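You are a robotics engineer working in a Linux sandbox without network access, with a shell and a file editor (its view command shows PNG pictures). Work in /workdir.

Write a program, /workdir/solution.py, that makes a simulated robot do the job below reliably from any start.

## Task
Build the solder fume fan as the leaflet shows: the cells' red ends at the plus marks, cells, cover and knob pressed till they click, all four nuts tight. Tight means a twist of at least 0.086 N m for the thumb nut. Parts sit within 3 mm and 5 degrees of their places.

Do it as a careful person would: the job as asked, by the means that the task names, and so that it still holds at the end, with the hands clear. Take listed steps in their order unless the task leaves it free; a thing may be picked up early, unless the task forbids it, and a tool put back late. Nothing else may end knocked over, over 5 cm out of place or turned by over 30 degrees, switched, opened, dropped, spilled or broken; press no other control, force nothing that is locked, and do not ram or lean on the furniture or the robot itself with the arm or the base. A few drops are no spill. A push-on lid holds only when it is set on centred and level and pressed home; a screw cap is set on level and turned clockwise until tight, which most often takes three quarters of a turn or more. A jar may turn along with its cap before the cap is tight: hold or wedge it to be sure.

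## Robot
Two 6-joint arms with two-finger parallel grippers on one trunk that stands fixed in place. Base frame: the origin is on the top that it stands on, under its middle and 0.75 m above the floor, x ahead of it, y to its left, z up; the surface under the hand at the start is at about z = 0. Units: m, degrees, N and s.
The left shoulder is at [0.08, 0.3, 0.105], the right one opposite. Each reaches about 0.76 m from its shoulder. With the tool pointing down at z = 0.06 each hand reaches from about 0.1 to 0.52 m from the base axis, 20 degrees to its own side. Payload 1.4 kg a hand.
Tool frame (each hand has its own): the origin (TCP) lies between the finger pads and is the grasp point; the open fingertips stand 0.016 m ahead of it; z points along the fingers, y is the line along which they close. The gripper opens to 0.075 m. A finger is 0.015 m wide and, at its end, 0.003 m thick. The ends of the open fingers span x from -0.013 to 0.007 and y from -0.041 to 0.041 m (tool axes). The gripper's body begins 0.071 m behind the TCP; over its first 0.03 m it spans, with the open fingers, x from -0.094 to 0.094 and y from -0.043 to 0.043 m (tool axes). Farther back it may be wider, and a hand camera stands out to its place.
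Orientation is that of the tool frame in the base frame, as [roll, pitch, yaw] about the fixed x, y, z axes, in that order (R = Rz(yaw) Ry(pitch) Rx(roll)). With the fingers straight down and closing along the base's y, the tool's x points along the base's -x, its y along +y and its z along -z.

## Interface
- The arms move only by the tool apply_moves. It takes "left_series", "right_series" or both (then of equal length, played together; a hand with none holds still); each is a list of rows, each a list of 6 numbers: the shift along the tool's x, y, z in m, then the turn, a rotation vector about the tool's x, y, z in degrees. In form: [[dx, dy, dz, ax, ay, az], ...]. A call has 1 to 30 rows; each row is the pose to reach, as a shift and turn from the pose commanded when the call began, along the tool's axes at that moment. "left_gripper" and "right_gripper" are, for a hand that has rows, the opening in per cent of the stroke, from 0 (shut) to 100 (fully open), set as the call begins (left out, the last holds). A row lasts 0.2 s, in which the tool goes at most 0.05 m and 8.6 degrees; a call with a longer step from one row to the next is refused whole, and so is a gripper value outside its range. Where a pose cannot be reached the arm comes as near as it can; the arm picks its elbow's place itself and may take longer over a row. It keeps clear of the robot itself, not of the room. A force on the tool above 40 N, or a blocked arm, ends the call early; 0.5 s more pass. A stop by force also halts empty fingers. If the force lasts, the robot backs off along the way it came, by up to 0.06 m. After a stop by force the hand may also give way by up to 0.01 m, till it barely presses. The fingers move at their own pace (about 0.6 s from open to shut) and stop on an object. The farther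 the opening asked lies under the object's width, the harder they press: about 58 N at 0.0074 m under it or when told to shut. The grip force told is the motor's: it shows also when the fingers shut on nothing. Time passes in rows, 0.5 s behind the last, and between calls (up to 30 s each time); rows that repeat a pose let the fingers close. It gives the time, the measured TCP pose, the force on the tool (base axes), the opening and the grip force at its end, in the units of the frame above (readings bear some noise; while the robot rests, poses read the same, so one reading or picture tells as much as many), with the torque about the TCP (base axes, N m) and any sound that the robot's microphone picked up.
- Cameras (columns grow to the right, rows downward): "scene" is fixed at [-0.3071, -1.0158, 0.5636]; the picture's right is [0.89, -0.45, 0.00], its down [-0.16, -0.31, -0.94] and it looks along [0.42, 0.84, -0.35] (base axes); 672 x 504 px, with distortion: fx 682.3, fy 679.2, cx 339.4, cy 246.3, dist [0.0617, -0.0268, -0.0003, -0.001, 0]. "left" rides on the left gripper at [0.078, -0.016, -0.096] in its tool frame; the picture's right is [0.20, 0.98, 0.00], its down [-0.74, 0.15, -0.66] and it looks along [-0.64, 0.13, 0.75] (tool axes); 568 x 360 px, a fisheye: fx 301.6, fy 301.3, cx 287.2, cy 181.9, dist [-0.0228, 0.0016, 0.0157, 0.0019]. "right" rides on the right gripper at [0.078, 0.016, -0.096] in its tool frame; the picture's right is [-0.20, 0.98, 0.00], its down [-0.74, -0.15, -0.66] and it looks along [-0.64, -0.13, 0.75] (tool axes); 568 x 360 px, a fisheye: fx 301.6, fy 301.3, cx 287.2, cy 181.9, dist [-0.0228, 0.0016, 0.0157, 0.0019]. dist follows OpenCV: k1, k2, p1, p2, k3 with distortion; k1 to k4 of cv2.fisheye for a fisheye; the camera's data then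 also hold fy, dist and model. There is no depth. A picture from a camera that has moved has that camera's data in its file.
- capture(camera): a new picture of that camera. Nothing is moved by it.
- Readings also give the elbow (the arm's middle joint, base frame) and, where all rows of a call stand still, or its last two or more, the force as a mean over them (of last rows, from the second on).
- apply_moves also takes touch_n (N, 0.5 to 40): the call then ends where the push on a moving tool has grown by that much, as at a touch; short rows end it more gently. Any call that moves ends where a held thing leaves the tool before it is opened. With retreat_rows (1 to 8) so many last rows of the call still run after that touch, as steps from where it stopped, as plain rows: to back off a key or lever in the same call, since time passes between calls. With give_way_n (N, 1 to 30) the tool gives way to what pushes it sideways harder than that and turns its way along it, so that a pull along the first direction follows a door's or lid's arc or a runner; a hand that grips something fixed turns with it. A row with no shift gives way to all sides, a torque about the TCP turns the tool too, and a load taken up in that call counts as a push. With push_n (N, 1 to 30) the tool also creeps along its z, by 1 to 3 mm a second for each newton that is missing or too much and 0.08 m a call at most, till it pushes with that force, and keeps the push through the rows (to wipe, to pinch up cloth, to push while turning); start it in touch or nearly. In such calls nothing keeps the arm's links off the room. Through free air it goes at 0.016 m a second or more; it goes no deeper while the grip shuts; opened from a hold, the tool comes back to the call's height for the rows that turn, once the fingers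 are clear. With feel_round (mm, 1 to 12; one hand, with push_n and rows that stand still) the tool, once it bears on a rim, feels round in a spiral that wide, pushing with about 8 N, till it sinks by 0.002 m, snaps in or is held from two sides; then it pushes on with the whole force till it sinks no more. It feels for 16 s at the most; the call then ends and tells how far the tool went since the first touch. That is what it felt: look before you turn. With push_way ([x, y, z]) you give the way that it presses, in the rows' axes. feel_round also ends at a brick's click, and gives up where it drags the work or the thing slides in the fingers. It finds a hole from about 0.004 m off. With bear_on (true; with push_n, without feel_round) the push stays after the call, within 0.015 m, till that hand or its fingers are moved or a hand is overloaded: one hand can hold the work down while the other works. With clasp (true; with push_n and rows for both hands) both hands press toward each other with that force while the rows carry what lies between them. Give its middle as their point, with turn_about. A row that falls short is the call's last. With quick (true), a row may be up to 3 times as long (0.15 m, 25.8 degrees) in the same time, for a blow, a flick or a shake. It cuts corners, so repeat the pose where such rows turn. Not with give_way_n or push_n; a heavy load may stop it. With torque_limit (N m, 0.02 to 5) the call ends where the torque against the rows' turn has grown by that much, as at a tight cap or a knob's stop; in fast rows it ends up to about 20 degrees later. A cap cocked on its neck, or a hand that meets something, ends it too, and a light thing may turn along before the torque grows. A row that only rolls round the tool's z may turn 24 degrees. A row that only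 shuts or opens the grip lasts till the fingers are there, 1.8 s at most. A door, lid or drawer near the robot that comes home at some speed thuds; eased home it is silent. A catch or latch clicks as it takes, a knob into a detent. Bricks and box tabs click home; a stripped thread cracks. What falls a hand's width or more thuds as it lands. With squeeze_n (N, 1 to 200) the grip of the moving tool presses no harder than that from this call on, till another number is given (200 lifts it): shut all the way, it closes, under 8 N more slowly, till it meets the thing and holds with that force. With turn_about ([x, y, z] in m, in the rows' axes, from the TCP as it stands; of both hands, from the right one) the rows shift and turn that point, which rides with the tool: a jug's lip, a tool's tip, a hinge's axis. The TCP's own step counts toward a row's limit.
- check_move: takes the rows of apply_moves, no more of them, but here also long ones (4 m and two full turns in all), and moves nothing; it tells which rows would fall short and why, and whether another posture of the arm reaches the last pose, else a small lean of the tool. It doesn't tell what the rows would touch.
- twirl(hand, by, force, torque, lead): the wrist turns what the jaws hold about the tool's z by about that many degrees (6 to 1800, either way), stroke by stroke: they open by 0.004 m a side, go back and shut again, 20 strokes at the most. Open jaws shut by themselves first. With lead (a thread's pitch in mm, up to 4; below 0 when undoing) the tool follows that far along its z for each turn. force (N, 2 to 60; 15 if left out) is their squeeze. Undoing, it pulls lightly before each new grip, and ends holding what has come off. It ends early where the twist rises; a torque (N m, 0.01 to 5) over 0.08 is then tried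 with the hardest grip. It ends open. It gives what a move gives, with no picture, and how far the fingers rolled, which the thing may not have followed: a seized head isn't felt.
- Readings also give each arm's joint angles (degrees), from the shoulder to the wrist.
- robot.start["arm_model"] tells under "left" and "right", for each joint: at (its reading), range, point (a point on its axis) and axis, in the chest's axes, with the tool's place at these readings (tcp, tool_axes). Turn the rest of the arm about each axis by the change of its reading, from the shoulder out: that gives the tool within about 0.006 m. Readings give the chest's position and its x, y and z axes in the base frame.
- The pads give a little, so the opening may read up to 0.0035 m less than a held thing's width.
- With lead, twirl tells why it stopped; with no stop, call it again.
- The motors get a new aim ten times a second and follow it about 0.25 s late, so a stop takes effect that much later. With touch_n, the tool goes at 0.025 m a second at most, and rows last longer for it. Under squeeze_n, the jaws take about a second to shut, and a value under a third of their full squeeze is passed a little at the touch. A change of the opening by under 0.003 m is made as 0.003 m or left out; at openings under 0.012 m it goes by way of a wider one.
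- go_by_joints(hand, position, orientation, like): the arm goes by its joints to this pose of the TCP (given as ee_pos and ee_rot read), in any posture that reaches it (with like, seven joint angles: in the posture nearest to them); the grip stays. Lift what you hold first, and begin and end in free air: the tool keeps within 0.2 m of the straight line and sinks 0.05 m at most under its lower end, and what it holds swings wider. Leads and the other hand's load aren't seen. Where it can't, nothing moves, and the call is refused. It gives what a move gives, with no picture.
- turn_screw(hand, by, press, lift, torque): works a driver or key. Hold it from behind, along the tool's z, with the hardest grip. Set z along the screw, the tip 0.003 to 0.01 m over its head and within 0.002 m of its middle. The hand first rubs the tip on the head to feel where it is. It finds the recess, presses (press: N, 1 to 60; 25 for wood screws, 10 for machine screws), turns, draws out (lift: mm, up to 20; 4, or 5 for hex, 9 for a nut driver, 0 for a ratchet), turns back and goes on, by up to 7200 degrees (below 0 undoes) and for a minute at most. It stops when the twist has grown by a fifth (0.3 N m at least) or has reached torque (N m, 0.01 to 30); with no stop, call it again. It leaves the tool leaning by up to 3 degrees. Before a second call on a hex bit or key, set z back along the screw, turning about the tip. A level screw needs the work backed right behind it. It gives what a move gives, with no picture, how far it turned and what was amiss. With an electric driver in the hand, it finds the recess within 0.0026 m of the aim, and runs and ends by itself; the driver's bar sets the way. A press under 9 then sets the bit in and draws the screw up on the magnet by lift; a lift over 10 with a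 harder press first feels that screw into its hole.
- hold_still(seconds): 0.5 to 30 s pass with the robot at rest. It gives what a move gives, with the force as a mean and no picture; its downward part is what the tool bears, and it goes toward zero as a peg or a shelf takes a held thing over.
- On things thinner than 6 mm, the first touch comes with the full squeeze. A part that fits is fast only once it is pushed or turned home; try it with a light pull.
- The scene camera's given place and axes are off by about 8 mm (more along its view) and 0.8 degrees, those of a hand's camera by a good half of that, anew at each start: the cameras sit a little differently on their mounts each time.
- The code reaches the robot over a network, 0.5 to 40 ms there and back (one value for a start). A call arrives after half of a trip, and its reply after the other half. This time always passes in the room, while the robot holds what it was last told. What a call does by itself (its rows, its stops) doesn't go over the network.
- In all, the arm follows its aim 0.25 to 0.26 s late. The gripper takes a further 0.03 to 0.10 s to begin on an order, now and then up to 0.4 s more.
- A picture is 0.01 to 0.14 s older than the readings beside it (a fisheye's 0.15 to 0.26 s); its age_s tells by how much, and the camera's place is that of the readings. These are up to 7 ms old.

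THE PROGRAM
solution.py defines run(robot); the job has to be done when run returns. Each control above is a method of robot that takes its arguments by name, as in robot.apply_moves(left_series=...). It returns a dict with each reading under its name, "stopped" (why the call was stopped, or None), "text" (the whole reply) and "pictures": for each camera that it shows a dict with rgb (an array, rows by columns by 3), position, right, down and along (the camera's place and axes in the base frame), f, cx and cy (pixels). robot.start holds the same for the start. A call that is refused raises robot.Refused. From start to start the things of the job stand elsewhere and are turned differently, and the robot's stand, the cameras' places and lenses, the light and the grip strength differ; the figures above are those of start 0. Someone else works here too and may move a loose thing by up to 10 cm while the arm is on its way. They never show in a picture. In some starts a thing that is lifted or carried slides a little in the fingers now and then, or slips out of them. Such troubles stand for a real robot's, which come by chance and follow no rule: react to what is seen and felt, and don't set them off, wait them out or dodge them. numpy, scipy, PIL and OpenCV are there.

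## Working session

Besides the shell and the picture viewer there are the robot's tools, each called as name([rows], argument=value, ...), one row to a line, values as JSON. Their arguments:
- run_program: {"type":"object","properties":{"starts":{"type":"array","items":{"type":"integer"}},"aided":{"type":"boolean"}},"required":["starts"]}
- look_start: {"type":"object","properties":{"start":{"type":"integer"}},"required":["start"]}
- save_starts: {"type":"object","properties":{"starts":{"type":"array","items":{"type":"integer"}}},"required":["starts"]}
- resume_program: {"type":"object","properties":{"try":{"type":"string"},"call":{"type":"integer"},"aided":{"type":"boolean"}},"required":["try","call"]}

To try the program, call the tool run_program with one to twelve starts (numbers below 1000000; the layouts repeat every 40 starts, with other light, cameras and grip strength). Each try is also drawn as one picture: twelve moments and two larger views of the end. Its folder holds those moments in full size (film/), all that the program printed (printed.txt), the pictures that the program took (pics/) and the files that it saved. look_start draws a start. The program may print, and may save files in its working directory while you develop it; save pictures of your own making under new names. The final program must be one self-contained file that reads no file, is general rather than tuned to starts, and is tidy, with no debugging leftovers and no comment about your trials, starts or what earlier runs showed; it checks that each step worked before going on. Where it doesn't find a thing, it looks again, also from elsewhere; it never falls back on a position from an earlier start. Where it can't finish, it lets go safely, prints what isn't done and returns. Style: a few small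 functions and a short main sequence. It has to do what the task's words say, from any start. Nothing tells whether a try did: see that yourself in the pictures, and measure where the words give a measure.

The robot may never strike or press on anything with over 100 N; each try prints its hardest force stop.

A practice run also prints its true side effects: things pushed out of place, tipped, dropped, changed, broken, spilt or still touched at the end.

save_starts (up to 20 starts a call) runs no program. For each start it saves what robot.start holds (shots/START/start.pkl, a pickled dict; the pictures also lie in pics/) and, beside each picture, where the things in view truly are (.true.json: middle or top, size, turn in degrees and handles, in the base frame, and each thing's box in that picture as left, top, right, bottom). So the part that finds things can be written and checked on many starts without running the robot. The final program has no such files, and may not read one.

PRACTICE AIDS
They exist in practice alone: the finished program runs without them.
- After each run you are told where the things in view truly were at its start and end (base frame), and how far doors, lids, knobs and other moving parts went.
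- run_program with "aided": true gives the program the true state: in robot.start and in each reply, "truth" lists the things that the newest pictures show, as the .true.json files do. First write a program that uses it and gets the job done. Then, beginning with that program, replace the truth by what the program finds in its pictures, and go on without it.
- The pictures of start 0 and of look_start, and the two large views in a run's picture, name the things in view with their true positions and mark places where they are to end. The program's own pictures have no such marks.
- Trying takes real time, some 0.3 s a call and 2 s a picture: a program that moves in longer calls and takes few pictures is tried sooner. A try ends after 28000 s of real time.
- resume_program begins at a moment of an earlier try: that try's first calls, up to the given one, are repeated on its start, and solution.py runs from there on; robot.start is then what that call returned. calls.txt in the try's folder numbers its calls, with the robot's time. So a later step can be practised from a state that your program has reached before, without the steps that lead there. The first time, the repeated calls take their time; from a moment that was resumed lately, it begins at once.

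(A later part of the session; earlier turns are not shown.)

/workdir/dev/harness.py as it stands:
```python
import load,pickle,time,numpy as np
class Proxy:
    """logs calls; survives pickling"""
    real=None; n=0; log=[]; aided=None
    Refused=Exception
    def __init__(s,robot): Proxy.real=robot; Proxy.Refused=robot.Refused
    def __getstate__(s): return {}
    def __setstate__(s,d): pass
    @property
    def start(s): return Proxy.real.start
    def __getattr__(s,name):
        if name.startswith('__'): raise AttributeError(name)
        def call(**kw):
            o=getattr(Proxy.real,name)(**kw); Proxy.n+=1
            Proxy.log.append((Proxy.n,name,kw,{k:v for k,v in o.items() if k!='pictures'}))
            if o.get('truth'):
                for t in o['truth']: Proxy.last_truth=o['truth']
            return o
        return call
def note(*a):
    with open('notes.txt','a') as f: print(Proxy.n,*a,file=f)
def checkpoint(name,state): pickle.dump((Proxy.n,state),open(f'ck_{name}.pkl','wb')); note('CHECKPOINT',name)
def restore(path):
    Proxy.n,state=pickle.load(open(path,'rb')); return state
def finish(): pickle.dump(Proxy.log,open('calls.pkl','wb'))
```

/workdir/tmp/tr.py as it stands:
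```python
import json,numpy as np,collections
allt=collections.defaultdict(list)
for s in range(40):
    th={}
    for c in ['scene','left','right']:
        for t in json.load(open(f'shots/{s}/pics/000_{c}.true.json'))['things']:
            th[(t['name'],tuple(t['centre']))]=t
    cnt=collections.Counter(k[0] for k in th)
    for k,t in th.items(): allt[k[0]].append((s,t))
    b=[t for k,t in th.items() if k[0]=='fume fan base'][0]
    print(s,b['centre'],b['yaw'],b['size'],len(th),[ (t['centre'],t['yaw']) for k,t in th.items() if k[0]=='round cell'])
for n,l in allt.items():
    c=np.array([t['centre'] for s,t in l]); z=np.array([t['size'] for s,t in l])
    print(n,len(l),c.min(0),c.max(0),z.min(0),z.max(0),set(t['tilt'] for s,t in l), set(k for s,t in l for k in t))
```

```bash
cd /workdir; cat src/h_plan.py src/d_belief.py
```

```text
# ---------------------------------------------------------------- choosing grips

GRIPS = {  # width, height of the fingertips over the part's origin, step between headings, opening to each side
    'cell': (18, -4, 180, 4), 'cover': (58, 11, 180, 6), 'knob': (16.5, 4, 15, 4), 'spacer': (12.8, 2, 15, 3.5),
    'fan': (60, 12, 90, 6), 'frame': (60, 3.5, 90, 6), 'filter': (39, 5, 90, 5), 'guard': (60, 0, 90, 6),
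    'nut': (16.9, 3.5, 15, 4)}
LEANS = (0, 10, 20, 30, -10, -20, -30)
BODY = [block(98, 88, -101, -62, 'finger', (-44, 0)), block(58, 58, -190, -101, 'finger', (-44, 0)),
        block(80, 44, -124, -90, 'finger', (22, 0))]
CAMERA_BOX = block(44, 44, -145, -88, 'finger', (86, 0), 10)


def open_gap(kind):
    return (GRIPS[kind][0] + 2 * GRIPS[kind][3]) * MM


def grip_pose(kind, heading, lean, tilt=0):
    """A tool pose in a part's frame. With a tilt, one fingertip is lower than the other."""
    tips = pose((GRIPS[kind][1] + 0.08 * abs(lean) + 0.08 * abs(tilt)) * MM * UP, turn(2, heading) @ turn(0, tilt))
    return tips @ pointing_down((0, 0, 0), 0, lean) @ pose(-FINGER_TIP * MM * UP)


def symmetric_turns(kind):
    return [flat_pose((0, 0, 0), yaw) for yaw in range(0, 360, SYMMETRY[kind] or GRIPS[kind][2])]


@functools.cache
def hand_points(arm, gap):
    """Points on the edges of a hand, in the tool frame, and its pieces."""
    pieces = hand_pieces(np.eye(4), gap)[:-1] + [(solid, np.eye(4)) for solid in BODY] + [(CAMERA_BOX, pose((0, -0.018 * arm.sign, 0)))]
    return np.concatenate([act(T, solid.points[::1 if solid.centre[2] > -0.01 else 4]) for solid, T in pieces]), pieces


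def pillar_room(arm, T, gap):
    """How far a hand stays, by its readings, outside the envelope that the controller keeps round a pillar, its foot and the upper arm."""
    joints, _, read = arm_chain(arm.tool.angles_for(T))
    points, lens = hand_points(arm, gap)[0], act(read, np.array([0.09, -0.02 * arm.sign, -0.136]))
    x, y, z = act(arm.pillar @ read, points[points[:, 0] < 0.01]).T
    x, y = x - 0.06, abs(y) - 0.3
    pillar = np.linalg.norm([x, y, z - np.clip(z, 0.038, 0.108)], axis=0).min() - 0.061
    foot = np.linalg.norm(np.maximum([abs(x) - 0.036, abs(y) - 0.1, z - 0.052], 0), axis=0).min() - 0.009
    upper_arm = np.linalg.norm(np.linspace(joints[1], joints[2], 20) - lens, axis=1).min() - 0.063
    return np.nan_to_num(np.min([pillar, foot, upper_arm, np.linalg.norm(np.maximum(lens, (-1, -1, 0))) - 0.087]), nan=1)


class Obstacles:
    """Things that the hand has to keep clear of, as far as they rise over a floor."""

    def __init__(self, things, floor=0.0):
        pieces = [(solid, thing.T, 4 * MM * (thing.kind == 'trunk')) for thing in things
                  for solid in SOLIDS[thing.kind] + KEEP_OUT * (thing.kind == 'trunk')]
        self.pieces = [(solid, inverse(T), act(T, solid.points[::1 + len(solid.points) // 150]), act(T, solid.centre), margin)
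                       for solid, T, margin in pieces if not solid.painted and act(T, solid.points)[:, 2].max() > floor]

    def clearances(self, arm, T, gap):
        """The distances from a hand to the pillars and to the pieces near it."""
        points, own = hand_points(arm, gap)
        points, back = act(T, points), inverse(T)

        def from_hand(places):
            return np.min([solid.distance(act(back, places) - place[:3, 3]) for solid, place in own], 0)

        away = from_hand(np.array([piece[3] for piece in self.pieces]))
        return np.array([min(solid.distance(act(into, points)).min(), from_hand(theirs).min()) - margin
                         for (solid, into, theirs, _, margin), far in zip(self.pieces, away) if far < solid.radius + 0.015]
                        + [pillar_room(arm, T, gap) + 2 * MM])

    def way_up(self, arm, T, gap):
        """The room on a hand's way up from T, and that way: straight, or back along the fingers where that is less tight."""
        def room(way):
            try:
                heights = np.linspace(0, max(TRAVEL_HEIGHT - T[2, 3], 0), 4)[1:]
                return min(self.clearances(arm, arm.eased(way(T, z)), gap).min() for z in heights)
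            except OutOfReach:
                return -0.02

        straight = room(raised) if T[0, 3] < 0.22 else 1
        return (straight, raised) if straight > 8 * MM or straight >= (back := room(backed)) else (back, backed)


class Planner:
    """Rates hand poses by the room that the joints and the things around leave them."""

    def __init__(self, bench, moved, floor=0.0):
        self.bench, self.kind, self.peephole = bench, moved.kind, None if floor else moved.peephole
        self.obstacles = Obstacles([thing for thing in bench.known() if thing is not moved], floor)
        self.trunk = Obstacles([bench.trunk])
        self.screens = [thing.pieces()[0] for thing in bench.known()
                        if thing is bench.case or thing.parent is bench.base and thing is not moved]

    def hidden(self, arm, T):
        """The share of the space between the fingertips that the case or the fitted parts hide from the hand's camera."""
        eye, marks = (T @ arm.tool.camera.local)[:3, 3], act(T, np.array([(0, -6, 9), (0, 6, 9), (-6, 0, 9), (6, 0, 9)]) * MM)
        far = np.linalg.norm(marks - eye, axis=1)
        return (cast(self.screens, eye, (marks - eye) / far[:, None])[0] < far).mean()

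    def astray(self, arm, T):
        """How far a hand is from coming in low from the side where a half-hidden part showed."""
        if self.peephole is None:
            return 0
        rays = np.array([(self.peephole - T[:3, 3]) * (1, 1, 0), T[:3, :3] @ arm.tool.camera.local[:3, 3]])
        return 1 - rays[0] @ rays[1] / np.linalg.norm(rays, axis=1).prod()

    def cluttered(self, arm, T, points):
        """How much of a hand's low parts, and of its camera's line of sight, lies over things that are not known."""
        points = np.r_[points, np.linspace(act(T, FINGER_TIP * MM * UP), (T @ arm.tool.camera.local)[:3, 3], 120)]
        cells = np.clip((points[:, :2] - FIELD[0]) / MAP_CELL + 0.5, 0, np.subtract(self.bench.clutter.shape, 1)).astype(int)
        lowness = np.exp(-points[:, 2] / 0.02) * (self.kind not in LEVELS)
        return lowness @ self.bench.clutter[tuple(cells.T)] ** 2 / (lowness.sum() + 5)

    def cost(self, arm, T, gap, rise):
        """What speaks against a hand pose that is reached from above."""
        angles = [arm.tool.angles_for(E) for E in (T, raised(T, rise))]
        room = min(map(arm.tool.room, angles))
        if room < 1.5:
            return np.inf
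        points = act(T, hand_points(arm, gap)[0])
        to_leaflet = (self.bench.far + 0.55 * points[:, 2] - points[:, 0]).min()
        clearances = np.r_[self.obstacles.clearances(arm, T, gap), self.trunk.way_up(arm, T, gap)[0] + 3 * MM]
        if self.peephole is not None:
            clearances = np.r_[clearances, self.obstacles.clearances(arm, crept(T, 0.011), gap)]
        cost = (4 / room + (angles[0][5] / 120) ** 2 + np.exp((angles[0][2] - 143) / 4) + np.exp(-to_leaflet / 0.02)
                + 6 * np.exp(-clearances / (2.5 * MM)).sum() + 3 * self.hidden(arm, T) + 25 * self.astray(arm, T)
                + 12 * self.cluttered(arm, T, points))
        return cost + (cost + 4) * sum(np.exp(-rows_apart(T, B, 0.005) ** 2 / 8) for B in self.bench.blocked)

    def ratings(self, place, gap, rise):
        """For each arm and each kind of grip on a part at this place: the least cost, and that grip."""
        rated = {}
        for tilt in (0, 10, -10, 20, -20):
            for arm, lean, heading in itertools.product(self.bench.arms, LEANS, range(0, 360, GRIPS[self.kind][2])):
                G, key = grip_pose(self.kind, heading, lean, tilt), (arm, lean, heading % (SYMMETRY[self.kind] or 1))
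                cost = self.cost(arm, place @ G, gap, rise) + (lean / 21) ** 2 + 0.5 * abs(tilt)
                if key not in rated or cost < rated[key][0]:
                    rated[key] = cost, G
            if SYMMETRY[self.kind] or place[2, 3] > 0.01 or min(cost for cost, _ in rated.values()) < 10:
                break  # only a round part in a tight corner of the table is worth a tilt
        return rated

    def spots(self, thing, count=3):
        """Places on the table with room for a part."""
        bench, grid = self.bench, field_grid(MAP_CELL, LEVELS.get(thing.kind, (0,))[-1] * MM)
        taken = (bench.clutter > 0.45) | bench.footprints([other for other in bench.known() if other is not thing])
        room = cv2.distanceTransform(1 - taken.astype(np.uint8), cv2.DIST_L2, 3) * MAP_CELL
        score = np.minimum(room - max(solid.radius for solid in SOLIDS[thing.kind]), 0.025)
        score -= 0.12 * np.hypot(grid[..., 0] - 0.26, 0.6 * grid[..., 1])
        for _ in range(count):
            spot = grid[np.unravel_index(score.argmax(), score.shape)]
            score[np.linalg.norm(grid - spot, axis=-1) < 0.07] = -1
            yield spot


# ---------------------------------------------------------------- what is known

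def lying(shift, yaw, height=0.15):
    """Variances for a thing that lies flat."""
    return spread(shift, shift, height, 0.15, 0.15, yaw)


def pushed(shift, yaw):
    """Variances for a thing that may have been pushed along."""
    return spread(shift, shift, 0, 0, 0, yaw)


class Belief:
    """One Gaussian over the errors of both arms and the places of all things."""

    def __init__(self):
        self.x, self.P = np.zeros(0), np.zeros((0, 0))

    def add(self, mean, variances):
        self.x, self.P = np.r_[self.x, mean], block_diag(self.P, np.diag(variances))
        return slice(len(self.x) - len(mean), len(self.x))

    def saved(self):
        return self.x.copy(), self.P.copy()

    def loosen(self, block, variances, keep=1.0):
        self.x[block] *= keep
        self.P[block] *= keep
        self.P[:, block] *= keep
        self.P[block, block] += variances if variances.ndim == 2 else np.diag(variances)

    def weigh(self, J, weights, residuals):
        """The step and the covariance that some measurements lead to."""
        P = np.linalg.solve(np.eye(len(self.x)) + self.P @ (J.T * weights @ J), self.P)
        return P @ (J.T @ (weights * residuals)), (P + P.T) / 2


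class Frame:
    """An uncertain pose, which rides on a parent frame or stands in the room."""

    def __init__(self, belief, parent=None, anchor=np.eye(4), variances=np.zeros(6)):
        self.belief, self.block = belief, belief.add(np.zeros(6), variances)
        self.parent, self.anchor = parent, anchor

    def put(self, parent, anchor, variances):
        self.parent, self.anchor = parent, anchor
        self.belief.loosen(self.block, variances, keep=0)

    @property
    def local(self):
        return nudged(self.anchor, self.belief.x[self.block])

    @property
    def T(self):
        return self.parent.T @ self.local if self.parent else self.local

    def jacobian(self):
        """How the frame's twist in the room follows from the belief's state."""
        J, R = np.zeros((6, len(self.belief.x))), np.eye(3)
        if self.parent:
            J, T = self.parent.jacobian(), self.parent.T
            R = T[:3, :3]
            J[:3] += np.cross(J[3:].T, R @ self.local[:3, 3]).T
        J[:, self.block] += block_diag(R, R)
        return J


class Thing(Frame):
    def __init__(self, belief, kind):
        super().__init__(belief)
        self.kind, self.known = kind, False
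        self.searches, self.peephole = 0, None  # a part that is hard to find is taken from the side where it showed

    def put(self, parent, anchor, variances):
        super().put(parent, anchor, variances)
        self.known = True

    def loosen(self, variances):
        self.belief.loosen(self.block, variances)

    def pieces(self):
        T = self.T
        return [(solid, T) for solid in SOLIDS[self.kind]]

    def mistaken(self, view):
        """A patch of a larger blue thing can pass for a spacer; a nut and the knob look alike but for the nut's hole."""
        if self.kind == 'spacer':
            ring = np.array([[turn(2, angle) @ (13.5, 0, 5) for angle in range(0, 360, 6)]])
            return (likeness(view.shades_at(act(self.T, ring * MM))[0], 'blue') > 0.4).mean() > 0.16
        if self.kind in ('nut', 'knob'):
            top = np.stack(np.meshgrid(np.arange(-4, 4.1, 0.5), np.arange(-4, 4.1, 0.5), 13.5 if self.kind == 'knob' else 12), -1)
            brightness = view.shades_at(act(self.T, top[:, :, 0] * MM))[0][..., 0]
            return (np.median(brightness) - brightness.min() > 0.2) != (self.kind == 'nut')
        return False


class Tool:
    """The true pose of a hand: the read joint angles and a model of their errors."""
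    ERRORS = np.array(  # mean and deviation: offsets, gains, sag per N m, play of the first joint
        [(0, 1.5), (0, 1.2), (0, 1.2), (0, 3), (0, 1.8), (0, 3.5)]
        + [(0.1, 0.15), (0, 0.15), (0.14, 0.15), (0.2, 0.25), (-0.42, 0.15), (0, 0.1)]
        + [(0.05, 0.02), (0.09, 0.04), (0.97, 0.15), (0.68, 0.1), (-0.12, 0.03)])
    SLACK = spread(0.4, 0.4, 0.4, 0.1, 0.1, 0.1)

    def __init__(self, belief, pillar, mount):
        self.belief, self.pillar = belief, pillar
        self.errors = belief.add(self.ERRORS[:, 0], self.ERRORS[:, 1] ** 2)
        self.foot = Frame(belief, None, pose(pillar, turn(1, -0.8)), spread(12, 8, 8, 0.5, 0.6, 0.1))
        self.slack = belief.add(np.zeros(6), self.SLACK)
        self.camera = Frame(belief, self, mount, spread(4.5, 3, 4.5, 0.3, 0.3, 0.3))
        self.q, self.play, self.gap, self.seen_at, self.memo = np.zeros(6), 0.0, 0.075, None, (None,)

    def terms(self, q):
        return np.c_[np.eye(6), np.diag((q - (0, 25, 80, 75, 0, 0)) / 50),
                     np.diag(np.r_[0, gravity_torques(q), 0])[:, 1:5], np.eye(6)[0] * self.play]

    def chain(self):
        key = (self.q.tobytes(), self.play, self.belief.x[self.errors].tobytes())
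        if key != self.memo[0]:
            terms = self.terms(self.q)
            self.memo = key, terms, *arm_chain(self.q + terms @ self.belief.x[self.errors])
        return self.memo[1:]

    @property
    def T(self):
        return nudged(self.foot.T @ self.chain()[-1], self.belief.x[self.slack])

    def jacobian(self):
        terms, places, axes, T = self.chain()
        J, R = self.foot.jacobian(), self.foot.T[:3, :3]
        J[:3] += np.cross(J[3:].T, R @ T[:3, 3]).T
        J[:, self.errors] = np.radians(np.r_[R @ np.cross(axes, T[:3, 3] - places).T, R @ axes.T]) @ terms
        J[:, self.slack] = np.eye(6)
        return J

    def pose_at(self, q):
        """The true pose at other readings."""
        T = arm_chain(q + self.terms(q) @ self.belief.x[self.errors])[-1]
        return nudged(self.foot.T @ T, self.belief.x[self.slack])

    def angles_for(self, T):
        """The readings at which the hand truly has this pose."""
        q = true = arm_angles(inverse(self.foot.T) @ nudged(T, -self.belief.x[self.slack]))
        for _ in range(2):
            q = true - self.terms(q) @ self.belief.x[self.errors]
        return q

    def room(self, q):
        """Degrees left to the nearest joint stop. The wrist's comes nearer as the elbow straightens."""
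        wrist = 72 + q[2] / 3 - q[3] - self.belief.x[self.errors][3]
        return np.nan_to_num(np.r_[q - LOWEST, HIGHEST - q, wrist].min(), nan=-99)

    def arrive(self, q, play, gap):
        """Takes new readings over; the unmodelled slack fades with the way gone."""
        keep = np.exp(-np.abs(q - self.q).sum() / 60)
        self.belief.loosen(self.slack, self.SLACK * (1 - keep ** 2), keep)
        self.q, self.play, self.gap = q, play, gap

    def pieces(self):
        return hand_pieces(self.T, self.gap)


def edge_terms(view, owners, wanted):
    """The edges that should show of the wanted owners, their owners' numbers and their Jacobian."""
    view.T = view.tool.camera.T
    pieces = [(k, piece) for k, owner in enumerate(owners) for piece in owner.pieces()]
    edges = Edges(view, [piece for _, piece in pieces], [owners[k] in wanted and piece[0].reach for k, piece in pieces])
    owner = np.array([k for k, _ in pieces])[edges.piece]
    gradient = edges.gradient(view)

    def moved_by(frame, chosen):
        return np.c_[gradient[chosen], np.cross(edges.points[chosen] - frame.T[:3, 3], gradient[chosen])] @ frame.jacobian()

    J = -moved_by(view.tool.camera, owner >= 0)
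    for k in set(owner):
        J[owner == k] += moved_by(owners[k], owner == k)
    return edges, owner, J


def fit_view(belief, view, things, wanted, widest):
    """Fits the wanted things to a picture. Gives the new covariance and, for each, how well and how much it shows."""
    owners = [view.tool] + [thing for thing in things if thing.known]
    prior, P, narrow = belief.x.copy(), belief.P, 1.0
    for _ in range(14):
        edges, owner, J = edge_terms(view, owners, [view.tool] + wanted)
        doubt = np.minimum(2.5 * np.sqrt(np.abs(J @ belief.P * J).sum(1)), widest)
        reach = np.maximum(doubt * narrow, 2)
        edges.search(view, reach)
        noise = np.maximum(reach / 3, 0.8)
        weights = edges.share * edges.strength * (reach < edges.limit) / (noise ** 2 + 2 * edges.offset ** 2)
        step, P = belief.weigh(J, weights, edges.offset + J @ (belief.x - prior))
        moved = np.abs(J @ (prior + step - belief.x)).max()
        belief.x, narrow = prior + step, narrow * 0.68
        if narrow * doubt.max() < 1.2 and moved < 0.5:
            break
    found = edges.share * edges.strength * (np.abs(edges.offset) < 1.3)
    shown = {o: edges.share[owner == k].sum() for k, o in enumerate(owners)}
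    return P, {o: (found[owner == k].sum() / (shown[o] + 1e-6), shown[o]) for k, o in enumerate(owners)}


def observe(belief, view, things, wanted, widest=30, least=0.5):
    """Takes a picture into the belief. Gives the wanted things that showed where they should."""
    tool = view.tool
    now = tool.q, tool.play, tool.gap
    tool.arrive(*view.readings)
    prior = belief.x.copy()
    while True:
        P, scores = fit_view(belief, view, things, wanted, widest)
        good = [thing for thing in wanted if scores[thing][0] > least]
        if all(thing in good or scores[thing][1] < 1 for thing in wanted):
            break
        belief.x, wanted = prior.copy(), good
    belief.P, view.T, view.scores = P, tool.camera.T, scores
    tool.arrive(*now)
    return good
```

```bash
cd /workdir; cat dev/zoom.py; echo ------; cat dev/pv.py; echo -----; cat dev/rp.py; echo -----; cat dev/jumps.py; echo ----; cat dev/mk.sh; cat dev/build.sh; ls dev runs | head -120
```

```text
import load
from load import *
ims=[]
for a in sys.argv[1:]:
    run,n=a.split(':');im=pic_of(run,int(n))['rgb'][::-1,::-1,::-1];im=(255*np.clip(im/210.,0,1)**.6).astype(np.uint8)
    c=cv2.resize(im[150:240,225:335],None,fx=3.3,fy=3.3,interpolation=cv2.INTER_CUBIC);cv2.putText(c,a[4:],(3,15),0,.5,(0,0,255),1);ims.append(c)
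while len(ims)%4: ims.append(ims[0]*0)
cv2.imwrite('/workdir/tmp/a.png',np.vstack([np.hstack(ims[k:k+4]) for k in range(0,len(ims),4)]))
------
"""pv.py run n1 n2 ...: pictures, turned upright and brightened"""
from load import *
run='/workdir/runs/'+sys.argv[1];ims=[];crop=os.environ.get('CROP','1')
for n in map(int,sys.argv[2:]):
    im=pic_of(run,n)['rgb'][::-1,::-1,::-1];im=(255*np.clip(im/210.,0,1)**.6).astype(np.uint8)
    if crop=='1': im=cv2.resize(im[40:270,130:440],None,fx=1.6,fy=1.6,interpolation=cv2.INTER_CUBIC)
    im=np.ascontiguousarray(im);cv2.putText(im,str(n),(4,16),0,.6,(0,0,255),2);ims.append(im)
tile(ims,min(3 if crop=='1' else 2,len(ims)))
-----
"""rp.py run...: replays a run with its own snapshot and dumps the state before each look to tmp/dump/RUN.pkl"""
import sys,os,subprocess
if len(sys.argv)>2:
    import multiprocessing.pool as mp
    mp.ThreadPool(2).map(lambda r:subprocess.run([sys.executable,__file__,r]),sys.argv[1:]);sys.exit()
RUN='/workdir/runs/'+sys.argv[1];os.environ['SRC']=open(RUN+'/src.txt').read()
import load,tr
from load import *
from harness import Proxy
log=pickle.load(open(RUN+'/calls.pkl','rb'))
caps=[l[0] for l in log if l[1]=='capture']
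fs=sorted([x for x in glob.glob(RUN+'/pics/*.png') if '/000_' not in x],key=lambda x:int(x.split('/')[-1].split('_')[0]))[-len(caps):]
def picture(n):
    p=fs[caps.index(n)];j=json.load(open(p[:-3]+'json'));j['rgb']=np.ascontiguousarray(cv2.imread(p)[:,:,::-1]);return j
class Done(BaseException): pass
class Replay:
    Refused=KeyError;start=pickle.load(open(RUN+'/start.pkl','rb'))
    def next(s,name):
        if Proxy.n>=len(log): raise Done
        l=log[Proxy.n];assert l[1]==name,(l[:2],name);return dict(l[3])
    def apply_moves(s,**k): return s.next('apply_moves')
    def capture(s,camera):
        o=s.next('capture');o['pictures']={camera:picture(Proxy.n+1)};return o
dumps={}
def state(bench):
    v,bench.view=bench.view,None;c,e=bench.clutter,bench.seen;bench.clutter=bench.seen=None;s=pickle.dumps(bench);bench.view,bench.clutter,bench.seen=v,c,e;return s
def before(bench,arm,doubts):
    fr=[f for f,_ in tr.callers() if f.f_code.co_name not in('require','sight','<listcomp>')][0];n=Proxy.n+1
    dumps[n]=dict(bench=state(bench),side=arm.side,doubts={bench.things.index(t):v for t,v in doubts.items()},where=fr.f_code.co_name,kinds=[t.kind for t in doubts],pic=fs[caps.index(n)],truth=log[n-1][3].get('truth'))
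tr.OUT[0]='/dev/null';tr.wrap(Bench,'sight',before=before);load.print=lambda *a:0
P=Proxy(Replay());cks=sorted(pickle.load(open(f,'rb'))[0:1]+(f,) for f in glob.glob(RUN+'/ck_*.pkl'))
for k,(n,f) in enumerate(cks):
    Proxy.n,bench,steps=pickle.load(open(f,'rb'))
    try: carry_out(bench,steps[int(os.path.basename(f)[3:-4].rstrip('b'))],steps)
    except (Done,Setback): pass
    except AssertionError as e: print(RUN,f,'diverged',e)
os.makedirs('/workdir/tmp/dump',exist_ok=True);pickle.dump(dumps,open('/workdir/tmp/dump/%s.pkl'%sys.argv[1],'wb'));print(RUN,len(dumps))
-----
import re,glob,sys,numpy as np
for f in sorted(glob.glob('/workdir/runs/03[1-9]_*/notes.txt')+glob.glob('/workdir/runs/04*/notes.txt')):
    last=None
    for l in open(f):
        m=re.match(r'(\d+) t\d+\s+(pick|enter|put_aside) (\w) f(\S+) (\w+) (\S+) in\[(.*?)\|(.*?)\]',l)
        if not m: continue
        v=np.array((m[7]+' '+m[8]).split(),float)
        if m[2]=='pick': last=np.zeros(6);n=0;pn=m[1]
        d=v-last;n+=1
        if n<=2 and (np.linalg.norm(d[:3])>1.3 or np.linalg.norm(d[3:])>4.5): print(f.split('/')[-2],pn,m[1],m[2],m[5],m[6],d.round(1))
        last=v
----
#!/bin/bash
# snapshot src and write a tracing solution.py
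cd /workdir; d=/workdir/tmp/snap_$(date +%d%H%M%S); cp -r src $d
cat > solution.py <<E
import sys,os; sys.path.insert(0,'/workdir/dev'); os.environ['SRC']='$d'
import tr
def run(robot): tr.go(robot)
E
echo $d
#!/bin/bash
# concatenates src into the self-contained solution.py
cd /workdir; cat src/*.py > ${1:-solution.py}; python -m pyflakes ${1:-solution.py} 2>/dev/null; python -c "import ast;ast.parse(open('${1:-solution.py}').read())"; wc -l ${1:-solution.py}
dev:
__pycache__
arm0.py
ba.py
ba2.py
build.sh
calls.py
cam0.py
cover.py
dv.py
ed.py
fetch.py
fing.py
fit0.py
harness.py
jumps.py
kin.py
load.py
mk.sh
mont.py
nt.sh
p1.py
p2.py
p3.py
p4.py
p5.py
pv.py
pz.py
reg.py
rf.py
rp.py
rq.py
sn.py
sv.py
t.py
t_band.py
t_bare.py
t_body.py
t_body2.py
t_case.py
t_case2.py
t_clut.py
t_clut2.py
t_col.py
t_col2.py
t_corner.py
t_corner2.py
t_dbg.py
t_dry.py
t_est.py
t_fil.py
t_fil2.py
t_fil3.py
t_fil4.py
t_find.py
t_fric.py
t_hard.py
t_k.py
t_map.py
t_near.py
t_pfit.py
t_pfit2.py
t_pfit3.py
t_pil.py
t_plan.py
t_plate.py
t_probe.py
t_q.py
t_q2.py
t_slide.py
t_sp.py
t_stiff.py
t_stock.py
t_stock2.py
t_sv.py
t_sync.py
t_trunk.py
t_way.py
t_where.py
tr.py
xp.py
zoom.py

runs:
002_start1
004_start4
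005_start4
006_start12
006_start14
006_start3
007_start0
008_start0
009_start0
010_start1
010_start10
010_start2
010_start5
010_start6
010_start7
010_start8
010_start9
011_start0
012_start0
013_start0
014_start0
015_start0
016_start0
017_start0
018_start0
019_start0
020_start0
021_start0
022_start0
023_start0
024_start0
025_start0
026_start0
027_start0
027_start15
027_start18
```

```bash
cd /workdir; sed -i "s|im=pic_of(run,int(n))|im=pic_of('/workdir/runs/'+run,int(n))|" dev/zoom.py; ls runs | grep -E "^03[67]"; cat dev/nt.sh; cat dev/tr.py; bash dev/nt.sh 036_start211 385 445 200
```

```text
036_start204
036_start205
036_start206
036_start207
036_start208
036_start209
036_start211
036_start212
036_start218
036_start224
036_start230
036_start270
037_start14
037_start203
037_start208
037_start210
037_start213
037_start223
037_start229
037_start231
037_start237
037_start25
037_start27
037_start69
#!/bin/bash
# nt.sh run from to
awk -v a=$2 -v b=$3 '$1>=a && $1<=b' /workdir/runs/$1/notes.txt | sed 's/; the commanded pose is now the measured one//; s/base \([0-9./]*\) at\[[^]]*\][-0-9]*/b\1/; s/ t0  */ /; s/  */ /g' | cut -c1-${4:-170}
"""tracing wrapper"""
import load,harness,traceback,resource
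from load import *
from harness import Proxy
cv2.setNumThreads(1)
OUT=['notes.txt']
def note(*a):
    t=Proxy.log[-1][3].get('t',0) if Proxy.log else 0
    with open(OUT[0],'a') as f: print('%d t%.0f'%(Proxy.n,t or 0),*a,file=f)
def tw(v): return '[%s|%s]'%(' '.join('%.1f'%x for x in v[:3]*1e3),' '.join('%.1f'%x for x in np.degrees(v[3:])))
def wrap(owner,name,after=None,before=None):
    f=getattr(owner,name)
    def g(*a,**k):
        if before: before(*a,**k)
        r=f(*a,**k)
        if after: after(r,*a,**k)
        return r
    g.__name__=name;setattr(owner,name,g)
def callers():
    return [f for f in traceback.walk_stack(None) if '/dev/' not in f[0].f_code.co_filename]
def rel(bench,t):
    if t.parent is None: return 'at%s%.0f'%((t.T[:3,3]*1e3).round(1),yaw_of(t.T))
    if t.parent is bench.base: return 'on%s y%.0f t%.1f'%((t.local[:3,3]*1e3).round(1),yaw_of(t.local),tilt_of(t.local))
    return 'in'+tw(bench.belief.x[t.block])
def a_sight(r,bench,arm,doubts):
    fr=[f for f,_ in callers() if f.f_code.co_name not in('require','sight','<listcomp>')][0];L=fr.f_locals
    s=' '.join('%s %.2f/%d %s'%(t.kind,*bench.view.scores.get(t,(-1,0)),rel(bench,t)) for t in dict.fromkeys([x for x in [bench.held(arm)] if x]+list(doubts)))
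    note(' ',fr.f_code.co_name,arm.side[0],'f%.2f'%bench.view.scores[arm.tool][0],s,'LOST' if r else '','miss'+tw(twist_between(arm.tool.T,L['thing'].T@L['G']))+' trim'+tw(L['trim']).split('|')[0] if 'G' in L and 'trim' in L else 'lastmiss'+tw(L['miss']) if 'miss' in L else '')
def a_send(r,arm,aims,gap=None,**o):
    rep=Proxy.log[-1][3];F=np.array(rep[arm.side+'_ft_force'])
    if rep.get('heard') or rep['stopped'] or np.linalg.norm(F)>14: note('   heard',rep.get('heard'),'F',F)
    if gap is not None and len(aims)<7: note('   grip %.1f -> %.1f %.0fN'%(gap*1e3,arm.tool.gap*1e3,arm.squeeze))
def a_choose(r,bench,parts,step):
    thing,arm,G,ideal=r;T=thing.T@G
    note(' choose',arm.side,rel(bench,thing),'lean %.0f'%((180-tilt_of(G))*-np.sign(G[2,0])),'head %.0f'%((yaw_of(T)+360)%360-180),'tilt %.0f'%np.degrees(np.arcsin(G[2,1]))*int(abs(G[2,1])>.01),'cost %.1f'%Planner(bench,thing).cost(arm,T,open_gap(thing.kind),head_room(thing.kind)),'ideal %.1f'%ideal)
def a_stroke(r,w): note('   stroke angle %.0f by %.0f h %.2f'%(w.angle,r[0],w.height()*1e3),Proxy.log[-1][3]['stopped'] and 'STOP',Proxy.log[-1][3][w.arm.side+'_torque'])
def a_bear(r,arm,T,point,force): note('   bear %d z %.1f tilt %.1f'%(force,(arm.tool.T-T)[2,3]*1e3,np.degrees(np.linalg.norm(twist_between(T,arm.tool.T)[3:5]))),Proxy.log[-1][3][arm.side+'_ft_force'],Proxy.log[-1][3][arm.side+'_torque'])
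def a_move(r,f,*h,**k):
    if h[-1]<f.step.entry: note('   move %.1f h %.1f'%(h[-1]*1e3,f.height()*1e3),Proxy.log[-1][3][f.arm.side+'_ft_force'],'gap %.1f'%(f.arm.tool.gap*1e3))
STATE={}
def b_step(bench,step,steps):
    STATE.update(bench=bench,steps=steps);note('STEP',steps.index(step),step.kind,'cpu %.0f rss %d'%(time.process_time(),resource.getrusage(0).ru_maxrss/1e3))
    if STATE.get('live'):
        pickle.dump((Proxy.n,bench,steps),open('ck_%d%s.pkl'%(steps.index(step),'b'*step.done),'wb'));harness.finish()
def a_stock(r,bench,views): note('stock',' '.join('%s:%s'%(t.kind,rel(bench,t) if t.known else 'MISSING') for t in (*bench.things,bench.case)))
def said(*a):
    e=sys.exception();note('!!',*a,'@'+','.join(x.name for x in traceback.extract_tb(e.__traceback__)[1:] if x.name!='g') if e else '');print(Proxy.n,*a)
def install():
    wrap(Bench,'sight',a_sight);wrap(Arm,'send',a_send);wrap(load,'choose_grip',a_choose);wrap(Wrench,'stroke',a_stroke);wrap(Fitting,'move',a_move);wrap(Arm,'bear_down',a_bear);wrap(Bench,'inspect',lambda r,b,t,p,a,h:note('  inspect',(a[:3,3]*1e3).round(),'h%.0f'%h,r))
    wrap(load,'carry_out',before=b_step);wrap(Bench,'take_stock',a_stock);load.print=said
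    wrap(Bench,'find',lambda r,b,t:note(' found',t.kind,rel(b,t)),lambda b,t:note(' find',t.kind));wrap(load,'put_aside',before=lambda b,a,t,s:note(' aside',t.kind))
def go(robot,main=None):
    install();STATE['live']=True;open('src.txt','w').write(os.environ.get('SRC',''))
    pickle.dump({k:v for k,v in robot.start.items() if k!='pictures'},open('start.pkl','wb'))
    try: (main or load.run)(Proxy(robot))
    except Exception: note('CRASH',traceback.format_exc());raise
    finally: harness.finish()
386 finish l f0.99 b0.75/187 guard 0.77/397 on[42.1 8.2 62. ] y180 t0.1 
386 STEP 12 nut cpu 90 rss 298
386 choose left at[115.4 18.8 0.1]1 lean 0 head -89 cost 0.2 ideal 0.5
389 approach l f0.99 nut 0.78/46 at[115.4 19.3 0.1]1 miss[1.2 -0.8 -38.0|0.3 -0.1 -0.3] trim[0.0 0.0 -1.0
391 approach l f0.80 nut 0.67/48 at[115.5 19.4 0.1]1 miss[0.5 0.5 -12.5|0.2 -0.1 -0.1] trim[-0.1 0.3 -1.2
393 approach l f0.55 nut 0.61/49 at[115.4 19.2 0.1]0 miss[0.2 -0.5 0.0|-0.0 -0.1 -0.3] trim[0.1 0.1 -1.0
394 t632 grip 0.0 -> 15.6 54N
395 pick l f0.80 nut 0.64/34 in[0.2 0.1 -0.1|0.0 -0.8 0.0] 
399 enter l f0.85 nut 0.46/33 in[0.2 0.1 -0.1|0.0 -0.8 0.0] b0.00/0 LOST 
401 enter l f0.72 nut 0.51/35 in[0.2 0.1 -0.6|0.1 -0.8 0.0] b0.66/193 
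403 enter l f0.74 nut 0.45/35 in[0.4 0.1 -0.7|0.0 -0.6 0.0] b0.65/193 lastmiss[0.9 -0.4 -0.0|0.0 -0.0 0.0]
404 t646 move -1.4 h 4.6 [1.6, -0.8, 4.3] gap 15.6
406 enter l f0.73 nut 0.63/35 in[0.5 0.1 -1.0|0.0 -0.8 0.0] b0.00/0 lastmiss[0.3 0.2 -0.0|-0.0 -0.0 0.0]
408 enter l f0.76 nut 0.00/0 in[0.6 0.1 -1.0|0.0 -0.6 0.0] b0.00/0 lastmiss[0.4 -1.0 -0.0|-0.0 -0.0 0.0]
409 t654 move -1.4 h 5.1 [0.9, -1.9, 4.8] gap 15.6
411 enter l f0.67 nut 0.45/35 in[0.6 0.1 -1.0|0.0 -0.6 0.0] b0.00/0 LOST lastmiss[-0.5 0.5 -0.0|-0.0 -0.0 0.0]
412 t659 move -1.4 h 4.8 [2.2, -3.0, 5.5] gap 15.6
414 enter l f0.76 nut 0.57/35 in[1.0 -0.1 -2.6|0.0 -9.2 -0.0] b0.00/0 lastmiss[-0.3 -0.5 -0.0|-0.0 -0.0 0.0]
416 enter l f0.56 nut 0.51/38 in[1.6 -0.0 -1.3|-0.0 -14.0 -0.0] b0.00/0 lastmiss[1.6 -1.6 -0.0|0.0 0.0 0.0]
417 t668 move -1.4 h 5.3 [-1.2, 0.7, 3.2] gap 15.6
419 enter l f0.67 nut 0.00/0 in[1.6 -0.0 -1.3|-0.0 -14.0 -0.0] b0.00/0 LOST lastmiss[0.7 -0.2 -0.0|0.0 0.0 0.0]
421 enter l f0.56 nut 0.52/40 in[1.6 -0.1 -1.0|-0.1 -15.7 -0.0] b0.00/0 lastmiss[-2.2 1.8 -0.0|0.0 0.0 -0.0]
423 enter l f0.69 nut 0.00/0 in[1.6 -0.1 -1.0|-0.1 -15.7 -0.0] b0.00/0 LOST lastmiss[-0.7 -1.2 -0.0|0.0 0.0 0.0]
424 t679 move -1.4 h 6.8 [2.6, -2.6, 5.1] gap 15.6
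426 enter l f0.52 nut 0.68/40 in[3.2 -0.2 -3.3|-0.1 -19.1 -0.1] b0.00/0 lastmiss[-0.6 0.9 -0.0|0.0 0.0 0.0]
428 enter l f0.61 nut 0.73/39 in[2.9 -0.1 -1.0|0.1 -11.5 0.0] b0.00/0 lastmiss[2.0 -1.1 -0.0|0.0 0.0 0.0]
430 enter l f0.62 nut 0.64/40 in[2.8 0.0 -0.9|0.2 -12.4 0.0] b0.69/191 lastmiss[-2.9 3.5 -0.0|-0.0 -0.0 0.0]
432 enter l f0.56 nut 0.42/44 in[2.8 0.0 -0.9|0.2 -12.4 0.0] b0.00/0 LOST lastmiss[1.6 -1.2 -0.0|0.0 0.0 -0.0]
433 t694 move -1.4 h 6.5 [2.6, -4.3, 5.9] gap 15.6
435 enter l f0.55 nut 0.63/42 in[3.2 -0.1 -1.7|0.3 -12.6 0.1] b0.00/0 lastmiss[-0.6 1.2 -0.0|0.0 0.0 -0.0]
436 t699 move -1.4 h 5.5 [0.6, -1.8, 4.7] gap 15.6
438 enter l f0.58 nut 0.00/0 in[3.2 -0.1 -1.7|0.3 -12.6 0.1] b0.00/0 LOST lastmiss[-0.0 -1.1 -0.0|0.0 0.0 -0.0]
439 t704 move -1.4 h 7.6 [1.9, -1.9, 5.6] gap 15.6
439 t704 !! Setback: the nut did not go in. @try_step,mount,enter
439 t704 aside nut
442 put_aside l f0.90 nut 0.79/40 in[2.6 0.0 -0.0|0.3 -12.2 0.1] 
444 t717 grip 21.9 -> 21.6 0N
445 t719 choose left at[316.6 0.5 0. ]90 lean 0 head -45 cost 0.3 ideal 0.4
```

```bash
cd /workdir/dev; python zoom.py 036_start211:395 036_start211:399 036_start211:403 036_start211:406 036_start211:411 036_start211:414 036_start211:416 036_start211:421 036_start211:426 036_start211:430 036_start211:438 036_start211:442
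```

```text
(no output)
```

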